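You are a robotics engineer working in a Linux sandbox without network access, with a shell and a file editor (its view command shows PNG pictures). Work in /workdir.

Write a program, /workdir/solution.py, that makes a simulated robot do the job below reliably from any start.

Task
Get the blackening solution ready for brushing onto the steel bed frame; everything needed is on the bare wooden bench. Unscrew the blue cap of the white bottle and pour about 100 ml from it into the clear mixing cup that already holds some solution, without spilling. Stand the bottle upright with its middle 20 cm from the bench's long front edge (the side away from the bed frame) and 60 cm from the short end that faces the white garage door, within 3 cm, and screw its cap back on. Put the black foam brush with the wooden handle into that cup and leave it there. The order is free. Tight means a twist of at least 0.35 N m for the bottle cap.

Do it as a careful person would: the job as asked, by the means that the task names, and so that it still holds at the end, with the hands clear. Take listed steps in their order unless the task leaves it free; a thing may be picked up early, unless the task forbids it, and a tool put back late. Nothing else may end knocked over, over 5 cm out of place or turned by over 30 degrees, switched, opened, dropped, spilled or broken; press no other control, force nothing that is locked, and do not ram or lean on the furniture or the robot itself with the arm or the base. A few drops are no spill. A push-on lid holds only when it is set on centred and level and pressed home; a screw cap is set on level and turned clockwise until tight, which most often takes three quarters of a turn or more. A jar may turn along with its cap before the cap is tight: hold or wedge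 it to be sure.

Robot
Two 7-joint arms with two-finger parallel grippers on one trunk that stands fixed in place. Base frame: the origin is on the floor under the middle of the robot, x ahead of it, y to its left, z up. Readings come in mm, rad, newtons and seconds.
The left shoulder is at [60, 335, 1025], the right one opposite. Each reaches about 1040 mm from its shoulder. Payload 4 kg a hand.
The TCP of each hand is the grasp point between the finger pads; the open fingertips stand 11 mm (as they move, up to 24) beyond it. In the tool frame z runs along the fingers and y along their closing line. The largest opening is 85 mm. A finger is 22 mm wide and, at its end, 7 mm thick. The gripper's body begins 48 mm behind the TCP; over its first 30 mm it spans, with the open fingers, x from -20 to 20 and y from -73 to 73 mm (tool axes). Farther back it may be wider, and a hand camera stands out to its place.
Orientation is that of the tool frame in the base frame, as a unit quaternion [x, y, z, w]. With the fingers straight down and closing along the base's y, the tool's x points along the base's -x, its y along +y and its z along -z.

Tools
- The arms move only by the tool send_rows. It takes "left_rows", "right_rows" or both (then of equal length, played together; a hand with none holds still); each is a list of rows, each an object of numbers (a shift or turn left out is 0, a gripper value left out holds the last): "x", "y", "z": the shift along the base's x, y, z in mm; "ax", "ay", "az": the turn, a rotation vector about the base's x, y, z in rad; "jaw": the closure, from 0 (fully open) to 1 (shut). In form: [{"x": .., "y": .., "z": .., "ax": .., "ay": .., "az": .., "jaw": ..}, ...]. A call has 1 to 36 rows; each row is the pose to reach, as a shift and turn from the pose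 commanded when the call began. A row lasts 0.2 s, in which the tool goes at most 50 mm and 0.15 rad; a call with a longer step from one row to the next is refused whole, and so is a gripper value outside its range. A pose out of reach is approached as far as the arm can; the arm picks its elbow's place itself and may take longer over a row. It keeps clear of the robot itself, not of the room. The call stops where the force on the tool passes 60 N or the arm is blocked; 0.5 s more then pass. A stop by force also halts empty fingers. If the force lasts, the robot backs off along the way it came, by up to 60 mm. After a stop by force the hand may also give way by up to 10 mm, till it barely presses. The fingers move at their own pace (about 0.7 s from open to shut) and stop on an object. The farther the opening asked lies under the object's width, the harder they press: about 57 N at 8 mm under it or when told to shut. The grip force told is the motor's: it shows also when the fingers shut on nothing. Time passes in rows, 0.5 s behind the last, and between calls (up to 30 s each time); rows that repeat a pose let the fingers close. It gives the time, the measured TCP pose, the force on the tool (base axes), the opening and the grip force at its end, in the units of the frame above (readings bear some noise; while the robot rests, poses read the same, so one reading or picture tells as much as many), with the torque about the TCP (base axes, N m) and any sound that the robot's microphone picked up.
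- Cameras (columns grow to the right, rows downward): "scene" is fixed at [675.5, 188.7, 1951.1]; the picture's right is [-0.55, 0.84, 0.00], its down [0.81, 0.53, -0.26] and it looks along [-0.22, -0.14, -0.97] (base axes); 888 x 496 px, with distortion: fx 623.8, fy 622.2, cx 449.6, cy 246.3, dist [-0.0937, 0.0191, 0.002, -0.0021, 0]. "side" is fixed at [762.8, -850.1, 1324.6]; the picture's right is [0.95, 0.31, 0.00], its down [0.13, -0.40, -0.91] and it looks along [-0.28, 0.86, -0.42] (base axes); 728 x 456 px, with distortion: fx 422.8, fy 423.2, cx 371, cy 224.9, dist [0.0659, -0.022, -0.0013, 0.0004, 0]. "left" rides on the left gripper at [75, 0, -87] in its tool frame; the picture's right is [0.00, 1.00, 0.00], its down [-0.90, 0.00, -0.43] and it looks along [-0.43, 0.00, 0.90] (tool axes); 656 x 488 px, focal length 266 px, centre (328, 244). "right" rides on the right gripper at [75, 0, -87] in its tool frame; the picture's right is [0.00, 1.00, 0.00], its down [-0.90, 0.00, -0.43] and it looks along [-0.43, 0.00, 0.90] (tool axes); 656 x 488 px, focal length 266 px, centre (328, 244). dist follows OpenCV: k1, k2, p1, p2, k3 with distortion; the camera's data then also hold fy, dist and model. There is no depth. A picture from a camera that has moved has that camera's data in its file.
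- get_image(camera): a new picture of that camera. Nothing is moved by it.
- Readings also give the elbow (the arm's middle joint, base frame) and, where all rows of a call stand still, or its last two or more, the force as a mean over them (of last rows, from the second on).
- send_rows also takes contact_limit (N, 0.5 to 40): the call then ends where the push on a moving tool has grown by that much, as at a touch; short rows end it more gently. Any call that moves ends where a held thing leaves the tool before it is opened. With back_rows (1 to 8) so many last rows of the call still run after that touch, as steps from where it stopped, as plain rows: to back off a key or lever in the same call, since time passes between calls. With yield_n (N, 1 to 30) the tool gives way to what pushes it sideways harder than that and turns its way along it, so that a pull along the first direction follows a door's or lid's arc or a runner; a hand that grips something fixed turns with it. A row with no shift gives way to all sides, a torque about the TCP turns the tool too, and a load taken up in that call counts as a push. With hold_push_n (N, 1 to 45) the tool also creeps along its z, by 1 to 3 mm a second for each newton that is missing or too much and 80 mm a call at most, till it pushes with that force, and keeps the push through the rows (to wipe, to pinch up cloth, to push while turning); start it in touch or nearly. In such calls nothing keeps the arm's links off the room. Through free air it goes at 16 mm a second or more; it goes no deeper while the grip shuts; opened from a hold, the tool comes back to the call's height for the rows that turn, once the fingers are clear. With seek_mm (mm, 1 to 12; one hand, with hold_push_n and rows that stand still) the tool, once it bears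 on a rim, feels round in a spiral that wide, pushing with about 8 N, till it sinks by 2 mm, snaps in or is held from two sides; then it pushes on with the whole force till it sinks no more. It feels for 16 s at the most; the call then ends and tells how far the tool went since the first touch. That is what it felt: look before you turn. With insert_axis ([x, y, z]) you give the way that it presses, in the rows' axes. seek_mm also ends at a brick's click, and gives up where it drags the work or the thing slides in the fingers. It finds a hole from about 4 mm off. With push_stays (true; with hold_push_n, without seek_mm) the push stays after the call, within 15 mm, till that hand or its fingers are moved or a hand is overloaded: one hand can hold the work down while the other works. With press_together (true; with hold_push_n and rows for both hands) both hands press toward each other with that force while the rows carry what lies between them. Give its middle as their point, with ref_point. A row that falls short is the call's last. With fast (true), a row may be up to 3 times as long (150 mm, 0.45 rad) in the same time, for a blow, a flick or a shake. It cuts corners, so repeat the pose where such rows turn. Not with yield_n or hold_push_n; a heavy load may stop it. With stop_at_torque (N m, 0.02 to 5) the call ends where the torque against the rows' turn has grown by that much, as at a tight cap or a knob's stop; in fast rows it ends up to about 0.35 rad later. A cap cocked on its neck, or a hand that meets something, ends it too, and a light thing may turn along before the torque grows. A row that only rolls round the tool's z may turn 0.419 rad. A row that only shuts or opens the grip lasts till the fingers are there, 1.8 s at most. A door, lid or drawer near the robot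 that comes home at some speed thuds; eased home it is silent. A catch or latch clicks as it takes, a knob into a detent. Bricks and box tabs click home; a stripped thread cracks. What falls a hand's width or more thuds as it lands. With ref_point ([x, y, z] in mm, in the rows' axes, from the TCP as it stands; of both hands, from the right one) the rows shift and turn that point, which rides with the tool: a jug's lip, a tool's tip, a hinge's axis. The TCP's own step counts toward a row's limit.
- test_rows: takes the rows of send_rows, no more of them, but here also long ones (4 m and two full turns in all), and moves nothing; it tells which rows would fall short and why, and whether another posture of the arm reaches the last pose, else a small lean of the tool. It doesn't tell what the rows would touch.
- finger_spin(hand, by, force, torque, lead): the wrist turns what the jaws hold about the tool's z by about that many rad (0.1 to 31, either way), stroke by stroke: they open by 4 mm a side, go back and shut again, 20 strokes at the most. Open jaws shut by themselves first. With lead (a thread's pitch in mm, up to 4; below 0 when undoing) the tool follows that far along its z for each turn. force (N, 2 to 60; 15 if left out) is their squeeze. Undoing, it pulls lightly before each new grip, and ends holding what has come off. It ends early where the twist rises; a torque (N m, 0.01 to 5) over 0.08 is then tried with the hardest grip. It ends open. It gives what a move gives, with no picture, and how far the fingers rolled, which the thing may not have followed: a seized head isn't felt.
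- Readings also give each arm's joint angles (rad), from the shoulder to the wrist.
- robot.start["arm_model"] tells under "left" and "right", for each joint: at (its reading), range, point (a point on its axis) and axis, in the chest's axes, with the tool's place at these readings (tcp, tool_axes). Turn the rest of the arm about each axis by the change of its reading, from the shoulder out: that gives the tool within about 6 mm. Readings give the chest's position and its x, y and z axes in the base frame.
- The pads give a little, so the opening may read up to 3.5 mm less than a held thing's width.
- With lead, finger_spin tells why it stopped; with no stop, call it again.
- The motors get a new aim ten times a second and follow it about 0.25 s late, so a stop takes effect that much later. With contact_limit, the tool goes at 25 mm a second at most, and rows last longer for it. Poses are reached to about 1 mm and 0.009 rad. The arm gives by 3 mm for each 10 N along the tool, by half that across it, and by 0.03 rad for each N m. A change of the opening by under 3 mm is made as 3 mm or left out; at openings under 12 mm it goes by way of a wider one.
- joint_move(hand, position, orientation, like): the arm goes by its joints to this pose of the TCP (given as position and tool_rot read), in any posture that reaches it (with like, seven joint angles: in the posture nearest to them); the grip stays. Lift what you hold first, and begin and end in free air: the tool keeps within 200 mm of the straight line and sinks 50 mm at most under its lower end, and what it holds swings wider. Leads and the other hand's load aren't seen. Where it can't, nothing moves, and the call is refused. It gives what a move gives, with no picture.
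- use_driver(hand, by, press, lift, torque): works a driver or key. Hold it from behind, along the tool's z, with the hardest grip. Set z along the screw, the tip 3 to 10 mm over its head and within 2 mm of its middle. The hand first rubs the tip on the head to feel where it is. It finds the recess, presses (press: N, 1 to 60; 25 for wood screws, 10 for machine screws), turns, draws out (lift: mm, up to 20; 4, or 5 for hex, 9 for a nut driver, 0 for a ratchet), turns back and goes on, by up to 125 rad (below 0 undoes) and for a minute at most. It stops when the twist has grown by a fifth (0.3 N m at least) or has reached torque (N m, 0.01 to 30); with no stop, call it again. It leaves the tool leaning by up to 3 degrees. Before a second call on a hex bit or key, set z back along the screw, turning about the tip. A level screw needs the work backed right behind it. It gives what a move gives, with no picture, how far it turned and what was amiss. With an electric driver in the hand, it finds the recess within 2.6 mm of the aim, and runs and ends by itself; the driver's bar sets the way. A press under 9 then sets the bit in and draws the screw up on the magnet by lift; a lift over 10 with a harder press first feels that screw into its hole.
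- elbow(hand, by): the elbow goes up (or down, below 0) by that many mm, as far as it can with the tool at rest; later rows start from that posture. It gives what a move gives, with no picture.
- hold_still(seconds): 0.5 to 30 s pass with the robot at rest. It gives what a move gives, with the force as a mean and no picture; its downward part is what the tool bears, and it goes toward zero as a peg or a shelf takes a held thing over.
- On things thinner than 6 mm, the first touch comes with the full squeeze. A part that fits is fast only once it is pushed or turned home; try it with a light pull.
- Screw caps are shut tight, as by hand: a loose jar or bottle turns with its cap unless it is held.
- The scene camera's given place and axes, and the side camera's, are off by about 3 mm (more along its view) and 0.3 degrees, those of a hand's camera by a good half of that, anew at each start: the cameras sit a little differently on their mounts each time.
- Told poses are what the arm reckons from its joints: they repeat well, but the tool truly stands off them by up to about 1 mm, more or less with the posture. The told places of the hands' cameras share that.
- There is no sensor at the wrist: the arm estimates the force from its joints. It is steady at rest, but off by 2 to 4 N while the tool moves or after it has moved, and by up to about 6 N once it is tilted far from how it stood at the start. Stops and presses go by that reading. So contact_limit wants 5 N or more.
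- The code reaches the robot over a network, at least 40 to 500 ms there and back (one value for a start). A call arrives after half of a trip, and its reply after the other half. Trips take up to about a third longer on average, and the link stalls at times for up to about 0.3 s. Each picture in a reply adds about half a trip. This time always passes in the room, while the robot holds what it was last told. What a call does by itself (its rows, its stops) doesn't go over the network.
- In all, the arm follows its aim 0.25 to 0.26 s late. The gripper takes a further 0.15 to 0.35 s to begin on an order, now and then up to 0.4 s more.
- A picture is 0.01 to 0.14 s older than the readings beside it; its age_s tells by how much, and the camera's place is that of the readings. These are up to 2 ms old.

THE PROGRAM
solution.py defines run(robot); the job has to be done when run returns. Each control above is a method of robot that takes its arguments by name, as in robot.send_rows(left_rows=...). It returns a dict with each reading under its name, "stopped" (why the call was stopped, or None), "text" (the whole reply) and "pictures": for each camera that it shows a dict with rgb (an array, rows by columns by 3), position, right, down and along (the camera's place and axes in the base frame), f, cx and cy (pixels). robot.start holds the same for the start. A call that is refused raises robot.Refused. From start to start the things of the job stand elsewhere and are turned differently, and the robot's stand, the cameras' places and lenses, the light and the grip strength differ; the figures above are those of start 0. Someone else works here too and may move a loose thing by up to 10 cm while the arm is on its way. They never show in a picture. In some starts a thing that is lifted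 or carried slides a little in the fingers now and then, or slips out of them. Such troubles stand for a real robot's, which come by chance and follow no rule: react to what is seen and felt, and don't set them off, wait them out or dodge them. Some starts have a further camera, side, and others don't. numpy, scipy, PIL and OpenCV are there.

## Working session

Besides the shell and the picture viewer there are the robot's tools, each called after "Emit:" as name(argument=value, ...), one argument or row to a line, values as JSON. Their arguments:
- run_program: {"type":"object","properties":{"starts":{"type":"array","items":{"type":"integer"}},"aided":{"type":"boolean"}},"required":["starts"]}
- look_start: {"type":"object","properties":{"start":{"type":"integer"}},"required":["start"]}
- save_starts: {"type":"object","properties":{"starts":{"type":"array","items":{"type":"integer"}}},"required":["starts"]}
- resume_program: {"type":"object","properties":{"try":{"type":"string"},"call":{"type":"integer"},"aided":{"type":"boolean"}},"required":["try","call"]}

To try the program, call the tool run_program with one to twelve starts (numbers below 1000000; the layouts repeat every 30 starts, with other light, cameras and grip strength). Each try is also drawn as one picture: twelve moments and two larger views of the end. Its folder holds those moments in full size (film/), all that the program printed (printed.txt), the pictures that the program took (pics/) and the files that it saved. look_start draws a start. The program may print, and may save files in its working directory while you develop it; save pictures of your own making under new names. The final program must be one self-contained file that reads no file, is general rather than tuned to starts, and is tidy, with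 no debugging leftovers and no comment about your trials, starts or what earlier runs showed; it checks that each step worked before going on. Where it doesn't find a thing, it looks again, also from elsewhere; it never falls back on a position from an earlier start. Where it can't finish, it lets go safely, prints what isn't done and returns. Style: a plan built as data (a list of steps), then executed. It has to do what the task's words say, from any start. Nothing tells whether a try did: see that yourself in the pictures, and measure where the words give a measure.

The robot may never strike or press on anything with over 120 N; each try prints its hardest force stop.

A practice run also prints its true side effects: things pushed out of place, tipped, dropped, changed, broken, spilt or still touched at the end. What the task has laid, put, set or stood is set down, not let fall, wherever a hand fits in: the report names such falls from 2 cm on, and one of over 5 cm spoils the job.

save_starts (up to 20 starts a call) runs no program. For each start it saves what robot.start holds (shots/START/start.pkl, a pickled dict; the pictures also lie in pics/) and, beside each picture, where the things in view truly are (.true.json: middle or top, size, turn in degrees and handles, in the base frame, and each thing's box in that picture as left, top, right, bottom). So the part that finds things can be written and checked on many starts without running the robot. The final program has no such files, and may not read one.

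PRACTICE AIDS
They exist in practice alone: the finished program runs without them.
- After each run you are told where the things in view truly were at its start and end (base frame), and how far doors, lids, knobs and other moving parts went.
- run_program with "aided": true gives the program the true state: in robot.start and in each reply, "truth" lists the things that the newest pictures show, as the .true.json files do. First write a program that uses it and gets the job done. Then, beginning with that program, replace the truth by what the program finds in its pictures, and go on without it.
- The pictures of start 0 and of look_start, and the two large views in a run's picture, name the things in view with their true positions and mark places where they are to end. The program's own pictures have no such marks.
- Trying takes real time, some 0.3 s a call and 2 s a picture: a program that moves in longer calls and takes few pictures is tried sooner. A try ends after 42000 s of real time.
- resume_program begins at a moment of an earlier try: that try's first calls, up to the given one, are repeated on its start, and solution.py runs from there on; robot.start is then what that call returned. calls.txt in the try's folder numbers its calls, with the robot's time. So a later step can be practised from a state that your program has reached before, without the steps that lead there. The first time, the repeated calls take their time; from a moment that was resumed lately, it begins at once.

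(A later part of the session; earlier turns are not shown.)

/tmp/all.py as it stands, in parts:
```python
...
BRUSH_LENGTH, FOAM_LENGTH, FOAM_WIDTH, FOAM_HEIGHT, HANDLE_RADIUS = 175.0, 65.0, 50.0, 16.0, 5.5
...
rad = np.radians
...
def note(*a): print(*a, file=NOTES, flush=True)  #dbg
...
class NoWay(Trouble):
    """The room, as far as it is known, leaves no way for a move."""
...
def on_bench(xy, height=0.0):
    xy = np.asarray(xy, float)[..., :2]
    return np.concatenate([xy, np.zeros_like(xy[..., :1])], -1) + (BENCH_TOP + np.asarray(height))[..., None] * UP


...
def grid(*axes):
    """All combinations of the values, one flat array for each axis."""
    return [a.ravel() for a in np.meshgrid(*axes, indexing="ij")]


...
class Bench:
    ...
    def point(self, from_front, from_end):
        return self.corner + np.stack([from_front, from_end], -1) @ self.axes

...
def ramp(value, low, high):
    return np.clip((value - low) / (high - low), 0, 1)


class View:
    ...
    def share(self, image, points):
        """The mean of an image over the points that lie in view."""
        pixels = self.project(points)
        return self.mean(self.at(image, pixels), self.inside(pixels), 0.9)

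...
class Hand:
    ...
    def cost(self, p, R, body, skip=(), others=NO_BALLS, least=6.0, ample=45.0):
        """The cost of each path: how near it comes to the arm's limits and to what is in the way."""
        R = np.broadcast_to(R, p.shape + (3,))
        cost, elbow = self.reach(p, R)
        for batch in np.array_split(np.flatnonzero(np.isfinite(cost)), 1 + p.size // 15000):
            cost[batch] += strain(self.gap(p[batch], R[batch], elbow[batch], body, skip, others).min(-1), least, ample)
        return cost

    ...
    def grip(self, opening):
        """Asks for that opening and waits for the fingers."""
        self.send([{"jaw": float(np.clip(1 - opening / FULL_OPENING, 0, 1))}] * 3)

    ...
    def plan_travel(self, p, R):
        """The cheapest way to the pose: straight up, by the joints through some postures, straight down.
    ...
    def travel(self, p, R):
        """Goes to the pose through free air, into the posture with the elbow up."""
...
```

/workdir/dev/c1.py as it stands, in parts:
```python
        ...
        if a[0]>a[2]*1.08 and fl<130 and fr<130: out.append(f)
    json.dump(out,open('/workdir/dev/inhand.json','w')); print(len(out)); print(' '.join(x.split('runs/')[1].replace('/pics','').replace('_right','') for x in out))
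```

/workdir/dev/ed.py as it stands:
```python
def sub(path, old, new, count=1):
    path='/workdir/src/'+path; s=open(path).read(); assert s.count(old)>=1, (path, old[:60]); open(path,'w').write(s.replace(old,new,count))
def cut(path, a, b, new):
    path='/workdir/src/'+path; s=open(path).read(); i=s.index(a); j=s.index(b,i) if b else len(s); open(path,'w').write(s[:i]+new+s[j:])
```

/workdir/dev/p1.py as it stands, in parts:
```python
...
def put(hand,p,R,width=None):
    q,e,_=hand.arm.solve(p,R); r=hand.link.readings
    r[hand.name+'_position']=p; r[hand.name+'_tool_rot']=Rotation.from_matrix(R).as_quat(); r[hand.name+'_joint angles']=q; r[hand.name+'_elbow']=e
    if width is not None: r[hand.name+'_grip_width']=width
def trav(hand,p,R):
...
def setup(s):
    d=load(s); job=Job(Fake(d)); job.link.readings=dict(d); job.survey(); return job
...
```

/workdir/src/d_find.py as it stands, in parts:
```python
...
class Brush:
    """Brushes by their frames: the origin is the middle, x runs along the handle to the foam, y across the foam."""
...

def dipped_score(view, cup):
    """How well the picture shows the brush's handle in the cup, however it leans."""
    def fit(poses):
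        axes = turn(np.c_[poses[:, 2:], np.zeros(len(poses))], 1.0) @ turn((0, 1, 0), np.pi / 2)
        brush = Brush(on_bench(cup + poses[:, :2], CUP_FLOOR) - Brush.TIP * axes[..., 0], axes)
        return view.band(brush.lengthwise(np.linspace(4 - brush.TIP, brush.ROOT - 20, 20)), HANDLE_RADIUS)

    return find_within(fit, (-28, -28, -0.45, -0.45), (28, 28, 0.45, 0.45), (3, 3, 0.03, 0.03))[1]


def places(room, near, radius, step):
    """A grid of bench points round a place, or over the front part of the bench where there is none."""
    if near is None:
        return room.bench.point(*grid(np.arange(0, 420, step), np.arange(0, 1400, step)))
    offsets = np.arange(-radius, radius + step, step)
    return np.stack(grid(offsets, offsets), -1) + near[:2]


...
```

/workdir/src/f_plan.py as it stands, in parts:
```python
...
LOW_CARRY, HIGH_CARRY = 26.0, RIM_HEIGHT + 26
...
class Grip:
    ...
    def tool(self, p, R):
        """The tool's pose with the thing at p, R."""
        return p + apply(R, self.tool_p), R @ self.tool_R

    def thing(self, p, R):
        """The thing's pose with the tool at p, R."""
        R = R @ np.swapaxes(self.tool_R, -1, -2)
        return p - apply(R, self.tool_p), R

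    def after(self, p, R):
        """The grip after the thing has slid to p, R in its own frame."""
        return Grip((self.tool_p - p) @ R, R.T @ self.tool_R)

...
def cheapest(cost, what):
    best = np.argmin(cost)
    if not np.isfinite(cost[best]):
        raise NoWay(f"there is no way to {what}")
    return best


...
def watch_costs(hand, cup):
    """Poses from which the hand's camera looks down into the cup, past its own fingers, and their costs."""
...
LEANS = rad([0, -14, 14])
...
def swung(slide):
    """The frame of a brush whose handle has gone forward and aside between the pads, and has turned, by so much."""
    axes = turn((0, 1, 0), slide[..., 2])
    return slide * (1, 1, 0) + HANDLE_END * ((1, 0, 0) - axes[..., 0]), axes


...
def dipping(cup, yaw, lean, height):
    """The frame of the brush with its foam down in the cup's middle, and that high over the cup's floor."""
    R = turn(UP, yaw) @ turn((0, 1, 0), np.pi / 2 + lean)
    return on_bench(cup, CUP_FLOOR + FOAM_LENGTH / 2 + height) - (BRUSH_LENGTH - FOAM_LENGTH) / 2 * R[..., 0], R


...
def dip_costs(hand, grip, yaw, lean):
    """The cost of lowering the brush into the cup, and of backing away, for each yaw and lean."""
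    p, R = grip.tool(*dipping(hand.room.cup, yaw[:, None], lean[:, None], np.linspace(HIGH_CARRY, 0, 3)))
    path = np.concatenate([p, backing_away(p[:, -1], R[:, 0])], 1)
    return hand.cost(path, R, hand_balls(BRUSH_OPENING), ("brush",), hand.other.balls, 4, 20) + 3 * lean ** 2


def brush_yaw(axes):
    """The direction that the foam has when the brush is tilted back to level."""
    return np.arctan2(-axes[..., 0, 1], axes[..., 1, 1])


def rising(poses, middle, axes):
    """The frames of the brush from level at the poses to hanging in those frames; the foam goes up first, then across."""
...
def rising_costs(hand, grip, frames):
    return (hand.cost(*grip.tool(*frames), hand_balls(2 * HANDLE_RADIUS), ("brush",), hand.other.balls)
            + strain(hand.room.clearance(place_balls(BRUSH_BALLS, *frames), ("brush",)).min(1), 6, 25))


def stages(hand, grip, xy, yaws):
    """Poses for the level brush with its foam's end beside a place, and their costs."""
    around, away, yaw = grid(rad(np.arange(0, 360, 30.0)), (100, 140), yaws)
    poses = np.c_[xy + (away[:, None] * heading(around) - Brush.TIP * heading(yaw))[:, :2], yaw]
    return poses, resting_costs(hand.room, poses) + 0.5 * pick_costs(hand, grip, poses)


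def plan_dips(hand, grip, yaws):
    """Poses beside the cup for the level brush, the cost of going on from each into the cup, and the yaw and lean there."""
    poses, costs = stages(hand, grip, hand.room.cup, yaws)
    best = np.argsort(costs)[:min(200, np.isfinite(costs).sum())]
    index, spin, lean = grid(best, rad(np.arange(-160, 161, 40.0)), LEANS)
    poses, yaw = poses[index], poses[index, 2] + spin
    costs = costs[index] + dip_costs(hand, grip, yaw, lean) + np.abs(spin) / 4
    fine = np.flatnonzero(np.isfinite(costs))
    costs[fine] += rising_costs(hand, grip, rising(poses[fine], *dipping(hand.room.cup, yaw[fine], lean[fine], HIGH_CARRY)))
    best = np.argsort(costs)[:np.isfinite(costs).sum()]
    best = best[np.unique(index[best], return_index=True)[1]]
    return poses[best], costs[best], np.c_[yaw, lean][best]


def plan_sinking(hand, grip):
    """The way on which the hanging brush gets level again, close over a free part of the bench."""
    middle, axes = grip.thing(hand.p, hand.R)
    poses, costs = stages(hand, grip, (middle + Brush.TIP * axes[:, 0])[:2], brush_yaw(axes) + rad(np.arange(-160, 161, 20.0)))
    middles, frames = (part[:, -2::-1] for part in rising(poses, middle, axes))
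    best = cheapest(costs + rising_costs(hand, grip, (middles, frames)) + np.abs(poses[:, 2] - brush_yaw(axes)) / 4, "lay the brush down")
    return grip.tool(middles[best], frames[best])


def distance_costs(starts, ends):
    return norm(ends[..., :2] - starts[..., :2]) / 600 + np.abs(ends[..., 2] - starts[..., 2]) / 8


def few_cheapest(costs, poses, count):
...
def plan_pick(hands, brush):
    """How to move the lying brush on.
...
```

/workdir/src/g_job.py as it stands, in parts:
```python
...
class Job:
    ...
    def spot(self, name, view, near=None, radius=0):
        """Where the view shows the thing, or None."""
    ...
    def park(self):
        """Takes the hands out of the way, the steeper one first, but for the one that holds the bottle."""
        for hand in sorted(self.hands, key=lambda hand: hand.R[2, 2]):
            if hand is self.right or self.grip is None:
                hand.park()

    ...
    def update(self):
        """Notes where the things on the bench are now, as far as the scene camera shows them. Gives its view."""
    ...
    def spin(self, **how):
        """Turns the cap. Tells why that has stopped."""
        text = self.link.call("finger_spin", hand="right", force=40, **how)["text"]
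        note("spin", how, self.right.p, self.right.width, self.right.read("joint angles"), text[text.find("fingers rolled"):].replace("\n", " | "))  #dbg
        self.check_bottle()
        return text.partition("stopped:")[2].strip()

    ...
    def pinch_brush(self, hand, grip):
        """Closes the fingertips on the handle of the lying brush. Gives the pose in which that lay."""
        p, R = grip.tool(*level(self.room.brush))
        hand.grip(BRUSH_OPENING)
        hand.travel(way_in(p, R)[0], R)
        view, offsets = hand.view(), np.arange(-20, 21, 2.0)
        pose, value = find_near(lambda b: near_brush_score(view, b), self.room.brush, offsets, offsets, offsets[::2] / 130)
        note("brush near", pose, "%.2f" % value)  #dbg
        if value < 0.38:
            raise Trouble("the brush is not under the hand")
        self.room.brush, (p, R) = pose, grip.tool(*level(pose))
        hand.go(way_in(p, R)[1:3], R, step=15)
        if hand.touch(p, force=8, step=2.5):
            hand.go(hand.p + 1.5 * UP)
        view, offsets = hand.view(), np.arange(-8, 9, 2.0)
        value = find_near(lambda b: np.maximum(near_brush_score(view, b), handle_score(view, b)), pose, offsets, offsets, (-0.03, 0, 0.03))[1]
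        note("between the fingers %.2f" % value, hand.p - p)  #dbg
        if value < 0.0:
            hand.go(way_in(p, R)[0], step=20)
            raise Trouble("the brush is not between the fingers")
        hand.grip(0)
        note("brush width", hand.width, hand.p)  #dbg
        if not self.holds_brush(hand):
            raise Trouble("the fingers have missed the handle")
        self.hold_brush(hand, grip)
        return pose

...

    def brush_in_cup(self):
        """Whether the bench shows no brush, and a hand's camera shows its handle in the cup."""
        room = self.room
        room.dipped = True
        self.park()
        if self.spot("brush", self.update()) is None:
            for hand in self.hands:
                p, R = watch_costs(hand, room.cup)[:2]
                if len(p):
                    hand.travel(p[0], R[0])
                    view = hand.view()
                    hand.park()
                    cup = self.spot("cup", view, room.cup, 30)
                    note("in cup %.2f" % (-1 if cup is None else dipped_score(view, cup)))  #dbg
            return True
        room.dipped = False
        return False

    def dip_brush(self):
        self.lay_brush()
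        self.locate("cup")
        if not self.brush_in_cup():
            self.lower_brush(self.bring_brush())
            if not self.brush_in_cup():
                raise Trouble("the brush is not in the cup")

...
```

View /workdir/pics/z.png

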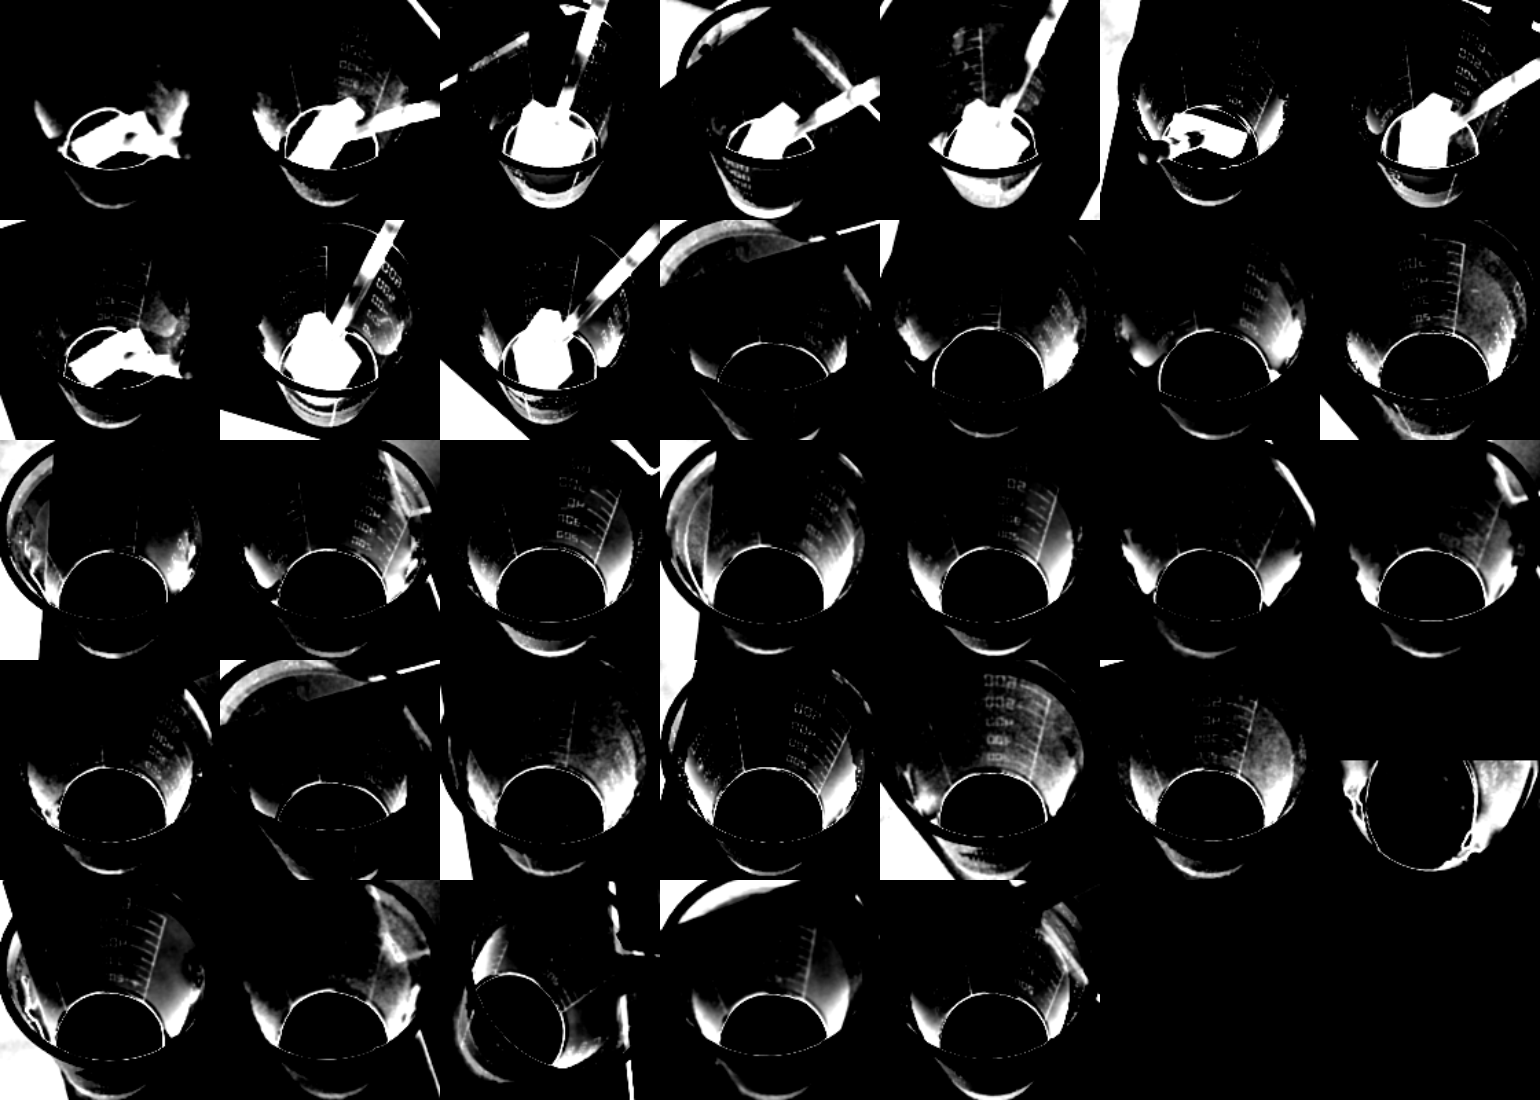

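```bash
cd /workdir/dev && python3 - <<'E'
from ed import *
cut('d_find.py','def dipped_score','def places(','''def foam_in_cup(view, cup):
    """Whether a camera that looks down into the cup sees black foam there, and not just the blue liquid."""
    spots = on_bench(cup + np.stack(grid(*[np.arange(-24, 25, 3.0)] * 2), -1), FOAM_LENGTH)
    note("foam share %.2f" % view.share(view.dark * ramp(view.light, 80, 60), spots))  #dbg
    return view.share(view.dark * ramp(view.light, 80, 60), spots) > 0.13


''')
sub('f_plan.py','''def stages(hand, grip, xy, yaws):
    """Poses for the level brush with its foam's end beside a place, and their costs."""
    around, away, yaw = grid(rad(np.arange(0, 360, 30.0)), (100, 140), yaws)''','''def stages(hand, grip, xy, distances, yaws):
    """Poses for the level brush with its foam's end at those distances from a place, and their costs."""
    around, away, yaw = grid(rad(np.arange(0, 360, 30.0)), distances, yaws)''')
sub('f_plan.py','stages(hand, grip, hand.room.cup, yaws)','stages(hand, grip, hand.room.cup, (100, 140), yaws)')
cut('f_plan.py','def plan_sinking','def distance_costs','''def plan_sinking(hand, grip):
    """The way on which the lifted brush gets level again, close over a free part of the bench."""
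    middle, axes = grip.thing(hand.p, hand.R)
    tip, yaw = middle + Brush.TIP * axes[:, 0], brush_yaw(axes)
    poses, costs = stages(hand, grip, tip[:2], np.arange(20, 301, 40.0), yaw + rad(np.arange(-160, 161, 20.0)))
    poses, costs = poses[np.isfinite(costs)], costs[np.isfinite(costs)]
    middles, frames = (part[:, -2::-1] for part in rising(poses, middle, axes))
    costs += rising_costs(hand, grip, (middles, frames)) + distance_costs(np.append(middle[:2], yaw), poses)
    best = cheapest(costs, "lay the brush down")
    return grip.tool(middles[best], frames[best])


''')
sub('f_plan.py','''    best = np.argmin(cost)
    if not np.isfinite(cost[best]):
        raise NoWay(f"there is no way to {what}")
    return best
''','''    if not np.isfinite(cost).any():
        raise NoWay(f"there is no way to {what}")
    return np.argmin(cost)
''')
cut('g_job.py','    def brush_in_cup','    def dip_brush','''    def brush_in_cup(self):
        """Whether the scene camera shows no brush on the bench, and a hand's camera shows it in the cup."""
        room = self.room
        room.dipped = True
        self.park()
        if self.spot("brush", self.update()) is None:
            for hand in self.hands:
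                p, R = watch_costs(hand, room.cup)[:2]
                if len(p) and np.isfinite(hand.plan_travel(p[0], R[0])[0]):
                    hand.travel(p[0], R[0])
                    view = hand.view()
                    hand.park()
                    cup = self.spot("cup", view, room.cup, 30)
                    if cup is not None and foam_in_cup(view, cup):
                        return True
        room.dipped = False
        return False

''')
sub('g_job.py','if value < 0.0:','if value < 0.2:')
E
cat > /tmp/q2.py <<'E'
import sys; sys.path.insert(0,'/workdir/dev')
from p1 import *
for s in map(int,sys.argv[1:]):
    job=setup(s); room=job.room; park(job.left); park(job.right); room.bottle=room.bench.point(200.,600.); out=[s]
    for _ in range(4):
        move=plan_pick(job.hands,room.brush); room.brush=move.end
        if move.dip is not None: break
    room.brush=None; hand=move.hand
    for piv in (0,0.15,0.3,-0.15):
        g=move.grip.after(*swung(np.array([0,0,piv]))); spin,lean=grid(rad([0,-15,15]),LEANS); job.link.readings[hand.name+'_grip_width']=10
        c=dip_costs(hand,g,move.dip[0]+spin,lean)+np.abs(spin)+np.abs(lean-move.dip[1]); k=np.argmin(c)
        rc=rising_costs(hand,g,rising(move.end[None],*dipping(room.cup,move.dip[0]+spin[k],lean[k],HIGH_CARRY)))[0]
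        put(hand,*move.grip.tool(*dipping(room.cup,*move.dip,HIGH_CARRY)),10); t=time.time()
        try: plan_sinking(hand,g); r='ok'
        except Trouble: r='NOWAY'
        out+=['| %.2f dip %.1f rise %.1f %s %.1fs'%(piv,c[k],rc,r,time.time()-t)]
    print(*out,flush=True)
E
(python3 /tmp/q2.py $(seq 0 14) > /tmp/a.txt 2>&1 & python3 /tmp/q2.py $(seq 15 29) > /tmp/b.txt 2>&1; wait); cat /tmp/a.txt /tmp/b.txt
```

```text
0 | 0.00 dip 0.1 rise 0.1 ok 0.0s | 0.15 dip 0.0 rise 0.1 ok 0.0s | 0.30 dip 0.0 rise 0.4 ok 0.0s | -0.15 dip 0.1 rise inf ok 0.1s
1 | 0.00 dip 0.1 rise 0.1 ok 0.0s | 0.15 dip 0.0 rise 0.1 ok 0.0s | 0.30 dip 0.0 rise 0.1 ok 0.0s | -0.15 dip 0.4 rise inf ok 0.1s
2 | 0.00 dip 0.5 rise inf ok 0.0s | 0.15 dip 0.5 rise inf ok 0.0s | 0.30 dip 0.5 rise inf ok 0.0s | -0.15 dip 0.6 rise inf ok 0.0s
3 | 0.00 dip 0.1 rise 0.7 ok 0.0s | 0.15 dip 0.0 rise inf ok 0.0s | 0.30 dip 0.0 rise inf ok 0.0s | -0.15 dip 0.1 rise inf ok 0.0s
4 | 0.00 dip 0.1 rise 0.1 ok 0.0s | 0.15 dip 0.0 rise 0.3 ok 0.0s | 0.30 dip 0.0 rise 0.7 ok 0.0s | -0.15 dip 0.1 rise inf ok 0.0s
5 | 0.00 dip 0.1 rise 0.4 ok 0.0s | 0.15 dip 0.0 rise inf ok 0.0s | 0.30 dip 0.0 rise inf ok 0.0s | -0.15 dip 0.1 rise inf ok 0.1s
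6 | 0.00 dip 0.1 rise 0.1 ok 0.0s | 0.15 dip 0.0 rise 0.2 ok 0.0s | 0.30 dip 0.0 rise 0.5 ok 0.0s | -0.15 dip 0.1 rise inf ok 0.1s
7 | 0.00 dip 0.1 rise 0.2 ok 0.0s | 0.15 dip 0.0 rise 0.5 ok 0.0s | 0.30 dip 0.0 rise inf ok 0.0s | -0.15 dip 0.1 rise inf ok 0.0s
8 | 0.00 dip 0.1 rise 0.1 ok 0.0s | 0.15 dip 0.0 rise 0.4 ok 0.0s | 0.30 dip 0.0 rise inf ok 0.0s | -0.15 dip 0.1 rise inf ok 0.1s
9 | 0.00 dip 0.1 rise 0.1 ok 0.0s | 0.15 dip 0.0 rise 0.6 ok 0.0s | 0.30 dip 0.0 rise inf ok 0.0s | -0.15 dip 0.1 rise inf ok 0.1s
10 | 0.00 dip 0.1 rise 0.1 ok 0.0s | 0.15 dip 0.0 rise 0.2 ok 0.0s | 0.30 dip 0.0 rise 1.0 NOWAY 0.0s | -0.15 dip 0.1 rise inf ok 0.1s
11 | 0.00 dip 0.1 rise 0.1 ok 0.0s | 0.15 dip 0.0 rise 0.3 ok 0.0s | 0.30 dip 0.0 rise inf ok 0.0s | -0.15 dip 0.1 rise inf ok 0.1s
12 | 0.00 dip 0.1 rise 0.1 ok 0.0s | 0.15 dip 0.0 rise 0.2 ok 0.0s | 0.30 dip 0.0 rise 0.5 ok 0.0s | -0.15 dip 0.1 rise inf ok 0.0s
13 | 0.00 dip 0.2 rise 1.1 ok 0.0s | 0.15 dip 0.2 rise inf ok 0.0s | 0.30 dip 0.2 rise inf NOWAY 0.0s | -0.15 dip 0.3 rise 0.9 ok 0.0s
14 | 0.00 dip 0.1 rise 0.1 ok 0.1s | 0.15 dip 0.0 rise 0.2 ok 0.0s | 0.30 dip 0.0 rise 0.8 ok 0.0s | -0.15 dip 0.1 rise inf ok 0.1s
15 | 0.00 dip 0.1 rise 0.3 ok 0.0s | 0.15 dip 0.0 rise 0.8 ok 0.0s | 0.30 dip 0.0 rise inf ok 0.0s | -0.15 dip 0.1 rise inf ok 0.0s
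16 | 0.00 dip 0.1 rise 0.1 ok 0.0s | 0.15 dip 0.0 rise 0.1 ok 0.0s | 0.30 dip 0.0 rise 0.1 ok 0.0s | -0.15 dip 0.4 rise inf ok 0.1s
17 | 0.00 dip 0.1 rise 0.1 ok 0.0s | 0.15 dip 0.0 rise 0.3 ok 0.0s | 0.30 dip 0.2 rise 0.8 ok 0.0s | -0.15 dip 0.1 rise inf ok 0.0s
18 | 0.00 dip 0.1 rise 0.1 ok 0.0s | 0.15 dip 0.0 rise 0.2 ok 0.0s | 0.30 dip 0.0 rise 0.6 ok 0.0s | -0.15 dip 0.1 rise inf ok 0.0s
19 | 0.00 dip 0.1 rise 0.1 ok 0.0s | 0.15 dip 0.0 rise 0.1 ok 0.0s | 0.30 dip 0.1 rise 0.5 ok 0.0s | -0.15 dip 0.1 rise 0.1 ok 0.0s
20 | 0.00 dip 0.2 rise 0.1 ok 0.1s | 0.15 dip 0.2 rise 0.1 ok 0.0s | 0.30 dip 0.2 rise 0.1 ok 0.0s | -0.15 dip 0.3 rise 0.1 ok 0.1s
21 | 0.00 dip 0.1 rise 0.1 ok 0.1s | 0.15 dip 0.0 rise 0.2 ok 0.0s | 0.30 dip 0.0 rise 0.8 ok 0.0s | -0.15 dip 0.1 rise inf ok 0.1s
22 | 0.00 dip 0.1 rise 0.1 ok 0.0s | 0.15 dip 0.0 rise 0.2 ok 0.0s | 0.30 dip 0.0 rise 0.7 ok 0.0s | -0.15 dip 0.1 rise inf ok 0.1s
23 | 0.00 dip 0.1 rise 0.1 ok 0.0s | 0.15 dip 0.0 rise 0.4 ok 0.0s | 0.30 dip 0.0 rise inf ok 0.0s | -0.15 dip 0.1 rise inf ok 0.0s
24 | 0.00 dip 0.1 rise 0.1 ok 0.1s | 0.15 dip 0.0 rise 0.1 ok 0.0s | 0.30 dip 0.0 rise 0.3 ok 0.0s | -0.15 dip 0.4 rise inf ok 0.1s
25 | 0.00 dip 0.1 rise 0.1 ok 0.0s | 0.15 dip 0.0 rise 0.3 ok 0.0s | 0.30 dip 0.0 rise 0.6 ok 0.0s | -0.15 dip 0.4 rise inf ok 0.1s
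26 | 0.00 dip 0.3 rise 0.1 ok 0.0s | 0.15 dip 0.4 rise 0.2 ok 0.0s | 0.30 dip 0.5 rise 0.5 ok 0.0s | -0.15 dip 0.3 rise 0.1 ok 0.1s
27 | 0.00 dip 0.1 rise 0.7 ok 0.0s | 0.15 dip 0.0 rise 0.9 ok 0.0s | 0.30 dip 0.0 rise inf ok 0.0s | -0.15 dip 0.4 rise inf ok 0.0s
28 | 0.00 dip 0.1 rise 0.4 ok 0.0s | 0.15 dip 0.0 rise inf ok 0.0s | 0.30 dip 0.1 rise inf NOWAY 0.0s | -0.15 dip 0.1 rise inf ok 0.0s
29 | 0.00 dip 0.1 rise 0.1 ok 0.0s | 0.15 dip 0.0 rise 0.5 ok 0.0s | 0.30 dip 0.0 rise inf ok 0.0s | -0.15 dip 0.1 rise inf ok 0.1s
```

```bash
cd /workdir && wc -l src/*.py && cat src/build.sh && cat src/a_head.py src/b_arm.py
```

```text
   133 src/a_head.py
   138 src/b_arm.py
   180 src/c_view.py
   340 src/d_find.py
   227 src/e_hand.py
   424 src/f_plan.py
   793 src/g_job.py
  2235 total
#!/bin/bash
# build.sh [final] [extra files] -> solution.py
cd /workdir
if [ "$1" = final ]; then cat src/*.py | grep -v '#dbg' > solution.py
else cat src/*.py "$@" > solution.py; fi
python3 -m py_compile solution.py && wc -l solution.py
"""Gets the blackening solution ready: uncap the bottle, pour 100 ml, cap it, stand it in its place, put the brush in.

The left hand holds the bottle from the side. The right hand works the cap, watches the level in the cup with its
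camera while the left one pours, and handles the brush. Lengths are in mm and angles in rad, in the base frame.
"""
from collections import namedtuple

import cv2
import numpy as np
from scipy import ndimage
from scipy.spatial.transform import Rotation

# What is asked.
POUR_ML = 100.0
GOAL_FROM_FRONT, GOAL_FROM_END = 200.0, 600.0
CAP_TWIST = 0.55

# The things. Outlines are (height, radius).
BENCH_TOP = 800.0
BOTTLE = np.array([(0, 36), (114, 36), (138, 27.5), (151, 13.4), (168, 13.4)])
BOTTLE_RADIUS, NECK_TOP, NECK_RADIUS = 36.0, 168.0, 13.4
CAP_TOP, CAP_HEIGHT, CAP_RADIUS = 171.0, 16.0, 16.5
CUP = np.array([(0, 38.5), (60, 43.5), (118, 49.0)])
CUP_FLOOR, RIM_HEIGHT, RIM_RADIUS = 4.0, 123.0, 52.0
BRUSH_LENGTH, FOAM_LENGTH, FOAM_WIDTH, FOAM_HEIGHT, HANDLE_RADIUS = 175.0, 65.0, 50.0, 16.0, 5.5

UP = np.array([0.0, 0.0, 1.0])
rad = np.radians


np.set_printoptions(precision=2, suppress=True, linewidth=170)  #dbg
def note(*a): print(*a, file=NOTES, flush=True)  #dbg
NOTES = open("notes.txt", "w")  #dbg
class Trouble(Exception):
    """A step did not work."""


class NoWay(Trouble):
    """The room, as far as it is known, leaves no way for a move."""


class Refusal(Trouble):
    """The robot has not taken a call."""


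# ---------------------------------------------------------------- geometry

def norm(v):
    return np.linalg.norm(v, axis=-1)


def heading(yaw):
    yaw = np.asarray(yaw, float)
    return np.stack([np.cos(yaw), np.sin(yaw), np.zeros_like(yaw)], -1)


def wrap(angle):
    return (angle + np.pi) % (2 * np.pi) - np.pi


def turn(axis, angle):
    """Rotation matrices about unit axes; both arguments broadcast."""
    v = np.asarray(axis, float) * np.asarray(angle, float)[..., None]
    return Rotation.from_rotvec(v.reshape(-1, 3)).as_matrix().reshape(v.shape + (3,))


def turn_vector(R):
    return Rotation.from_matrix(R.reshape(-1, 3, 3)).as_rotvec().reshape(R.shape[:-1])


def apply(R, v):
    return (R @ np.asarray(v, float)[..., None])[..., 0]


def tool_axes(yaw, pitch, roll=0.0):
    """The tool pointing toward yaw, pitch below level; unrolled, its camera is on top."""
    return turn(UP, yaw) @ turn((0, 1, 0), np.pi / 2 + np.asarray(pitch)) @ turn(UP, np.pi + np.asarray(roll))


def on_bench(xy, height=0.0):
    xy = np.asarray(xy, float)[..., :2]
    return np.concatenate([xy, np.zeros_like(xy[..., :1])], -1) + (BENCH_TOP + np.asarray(height))[..., None] * UP


def level(poses, height=FOAM_HEIGHT / 2):
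    """The frames of the level brush at (x, y, direction of the foam); it lies on the bench unless it is higher."""
    return on_bench(poses, height), turn(UP, poses[..., 2])


def grid(*axes):
    """All combinations of the values, one flat array for each axis."""
    return [a.ravel() for a in np.meshgrid(*axes, indexing="ij")]


def place_balls(balls, p, R):
    """Balls (x, y, z, radius) of a body, with that body at the poses p, R."""
    centres = p[..., None, :] + balls[:, :3] @ np.swapaxes(R, -1, -2)
    return np.concatenate([centres, np.broadcast_to(balls[:, 3:], centres.shape[:-1] + (1,))], -1)


def rings(outline, foot, axes=np.eye(3)):
    """Points round a body with this outline."""
    circle = heading(rad(np.arange(0, 360, 22.5)))
    return foot + np.vstack([height * UP + radius * circle for height, radius in outline]) @ axes.T


def finger_reach(opening):
    """How far the fingertips stand beyond the TCP."""
    return np.sqrt(57.15 ** 2 - (opening / 2 - 5.2) ** 2) - 32.3


def hand_balls(opening, fingers=True):
    """The hand and wrist as balls in the tool frame."""
    half, tip = opening / 2, finger_reach(opening)
    balls = [(0, 0, -70, 26), (0, 0, -104, 40), (0, 0, -140, 43), (80, 0, -101, 22), (-46, 0, -101, 24),
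             (0, 0, -185, 48), (0, 0, -230, 48), (0, 0, -270, 50), (0, 0, -310, 58)]
    for s in (-1, 1):
        balls += [(64, 26 * s, -153, 24), (0, (half + 15) * s, tip - 56, 21), (0, (38 + 0.4 * half) * s, -76, 22)]
        if fingers:
            balls += [(0, (half + 4) * s, tip - 9, 12), (0, (half + 6) * s, tip - 29, 13)]
    return np.array(balls, float)


def hand_blocks(opening):
    """The parts of the hand that its own camera sees, as convex bodies in the tool frame."""
    half, tip = opening / 2, finger_reach(opening)
    blocks = [[(20, -45, -52), (20, 45, -52), (38, -45, -76), (38, 45, -76)]]
    for s in (-1, 1):
        blocks += [[(12, s * (half - 1), tip + 1), (12, s * (half + 8), tip + 1),
                    (12, s * (half - 1), tip - 38), (12, s * (half + 15), tip - 38)],
                   [(15, s * (half - 1), tip - 38), (15, s * (half + 30), tip - 44), (15, s * (half + 60), -76),
                    (20, s * (half - 2), tip - 50), (20, s * 8, -76)]]
    return [np.vstack([block, np.multiply(block, (-1, 1, 1))]) for block in blocks]


class Arm:
    """One arm's kinematics, from the model that the robot tells."""

    def __init__(self, start, name):
        model = start["arm_model"][name]
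        axes, chest = np.array(start["chest axes"]), np.array(start["chest position"])
        self.zero = np.array(model["at"])
        self.limit = np.array(model["range"])[:, 1]
        self.points = np.array(model["point"]) @ axes + chest
        self.axes = np.array(model["axis"]) @ axes
        self.axes /= norm(self.axes)[:, None]
        self.tcp = np.array(model["tcp"]) @ axes + chest
        self.tool = Rotation.from_matrix((np.array(model["tool_axes"]) @ axes).T).as_matrix()
        self.shoulder = np.append(self.points[0, :2], self.points[1, 2])
        links = np.diff([self.points[1], self.points[3], self.points[5], self.tcp], axis=0)
        self.lengths = norm(links)
        mast = [(-50, 0, z, 60) for z in range(850, 1700, 100)]
        self.stand = np.array(mast + [(self.shoulder[0], side * self.shoulder[1], z, 60) for side in (-1, 1) for z in (820, 900)])
        self.sense = np.ones(7)
        self.sense[::2] = np.sign(np.sum(self.axes[::2] * np.vstack([UP, links]), 1))

    def forward(self, q):
        """TCP, tool axes and elbow at these joint angles."""
        R, shift = np.eye(3), np.zeros(3)
        for j in range(7):
            point = apply(R, self.points[j]) + shift
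            if j == 3:
                elbow = point
            R = R @ turn(self.axes[j], q[..., j] - self.zero[j])
            shift = point - apply(R, self.points[j])
        return apply(R, self.tcp) + shift, R @ self.tool, elbow

    def solve(self, p, R):
        """Joint angles with the elbow up, the elbow, and the ease: how far (mm) the pose is from any limit."""
        upper, fore, tool = self.lengths
        span = p - tool * R[..., 2] - self.shoulder
        length = norm(span)
        q1 = np.arctan2(span[..., 1], span[..., 0])
        q4 = np.arccos(np.clip((length ** 2 - upper ** 2 - fore ** 2) / (2 * upper * fore), -1, 1))
        q2 = np.arctan2(norm(span[..., :2]), span[..., 2]) - np.arctan2(fore * np.sin(q4), upper + fore * np.cos(q4))
        M = np.swapaxes(turn(UP, q1) @ turn((0, 1, 0), q2 + q4), -1, -2) @ R @ turn(UP, np.pi)
        level = 1 - 2 * R[..., 2, 2] ** 2
        bend = np.where(M[..., 0, 2] < 0.9 * level * np.abs(M[..., 1, 2]), -1.0, 1.0)
        q5 = np.arctan2(bend * M[..., 1, 2], bend * M[..., 0, 2])
        q6 = bend * np.arccos(np.clip(M[..., 2, 2], -1, 1))
        q7 = np.arctan2(bend * M[..., 2, 1], -bend * M[..., 2, 0])
        q = np.stack([q1, q2, np.zeros_like(q1), q4, q5, q6, q7], -1) * self.sense
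        elbow = self.shoulder + upper * (np.sin(q2)[..., None] * heading(q1) + np.cos(q2)[..., None] * UP)
        ease = np.minimum(1.5 * (upper + fore - length), 150 * (self.limit - np.abs(q)).min(-1))
        return q, elbow, ease

    def balls(self, p, R, elbow, hand):
        """The hand's balls at these poses, with the forearm and the upper arm."""
        wrist = p - self.lengths[2] * R[..., 2]
        share = np.array([0.25, 0.5, 0.75, 1.0])[:, None]
        centres = np.concatenate([wrist[..., None, :] + share * (elbow - wrist)[..., None, :],
                                  elbow[..., None, :] + 0.8 * share * (self.shoulder - elbow)[..., None, :]], -2)
        links = np.concatenate([centres, np.full(centres.shape[:-1] + (1,), 60.0)], -1)
        return np.concatenate([place_balls(hand, p, R), links], -2)


class Bench:
    """The bench top: its front corner on the garage door's side, and the direction away from its front edge."""

    def __init__(self, corner, yaw):
        self.corner, self.yaw = np.asarray(corner, float), yaw
        self.axes = np.array([heading(yaw)[:2], heading(yaw - np.pi / 2)[:2]])

    def point(self, from_front, from_end):
        return self.corner + np.stack([from_front, from_end], -1) @ self.axes

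    def measure(self, xy):
        """Distances from the front edge and from the end."""
        return (np.asarray(xy)[..., :2] - self.corner) @ self.axes.T


class Room:
    """What the arms have to keep clear of: the bench, the clutter on it and the things of the job."""
    CELL, FIRST, SHAPE = 10.0, np.array([-100.0, -200.0, 0.0]), (75, 170, 50)

    def __init__(self, bench):
        self.bench = bench
        self.heights, self.distance = np.zeros(self.SHAPE[:2]), np.full(self.SHAPE, 1000.0)
        self.bottle = self.cup = self.brush = self.cap = None
        self.dipped = False

    def set_clutter(self, heights):
        """Low heights count as flat, since a flat thing hides as much wood as a low tent over it would."""
        self.heights = heights
        likely = np.interp(heights, (0, 20, 140, 200, 240), (0, 15, 25, 200, 240))
        free = np.arange(self.SHAPE[2]) * self.CELL >= likely[..., None]
        if not free.all():
            self.distance = ndimage.distance_transform_edt(free) * self.CELL - self.CELL / 2

    def cells(self):
        """The bench points that the clutter's heights belong to."""
        index = np.indices(self.SHAPE[:2]) * self.CELL
        return self.bench.point(index[0] + self.FIRST[0], index[1] + self.FIRST[1])

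    def posts(self, skip):
        """The things of the job as upright cylinders (x, y, radius, height)."""
        posts = []
        if self.bottle is not None and "bottle" not in skip:
            posts += [(*self.bottle, BOTTLE_RADIUS, 140), (*self.bottle, CAP_RADIUS, CAP_TOP)]
        if self.cup is not None and "cup" not in skip:
            posts += [(*self.cup, RIM_RADIUS + 2, RIM_HEIGHT + 2)]
            if self.dipped:
                posts += [(*self.cup, RIM_RADIUS + 25, BRUSH_LENGTH + 15)]
        if self.cap is not None and "cap" not in skip:
            posts += [(*self.cap, CAP_RADIUS, CAP_HEIGHT)]
        if self.brush is not None and "brush" not in skip:
            for along, radius in ((-78, 10), (-58, 10), (-38, 10), (-18, 10), (2, 10), (42, 31), (68, 31)):
                posts += [(*(self.brush[:2] + along * heading(self.brush[2])[:2]), radius, FOAM_HEIGHT)]
        return posts

    def clearance(self, balls, skip=()):
        """The least gap between each set of balls and the room, leaving out what skip names."""
        flat, height = self.bench.measure(balls), balls[..., 2] - BENCH_TOP
        index = (np.concatenate([flat, height[..., None]], -1) - self.FIRST) / self.CELL
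        gap = ndimage.map_coordinates(self.distance, np.moveaxis(index, -1, 0), order=1, mode="nearest")
        if "bench" not in skip:
            gap = np.minimum(gap, height)
        for x, y, radius, top in self.posts(skip):
            side, above = norm(balls[..., :2] - (x, y)) - radius, height - top
            outside = np.hypot(np.maximum(side, 0), np.maximum(above, 0))
            gap = np.minimum(gap, outside + np.minimum(np.maximum(side, above), 0))
        return (gap - balls[..., 3]).min(-1)


def gap_between(balls, others):
    """The least gap between each set of balls and one other set."""
    x, y, z, radius = np.ascontiguousarray(np.moveaxis(balls, -1, 0), np.float32)
    gap = np.full(x.shape, np.inf, np.float32)
    for ox, oy, oz, other_radius in np.asarray(others, np.float32):
        np.minimum(gap, np.sqrt((x - ox) ** 2 + (y - oy) ** 2 + (z - oz) ** 2) - other_radius, out=gap)
    return (gap - radius).min(-1)
```

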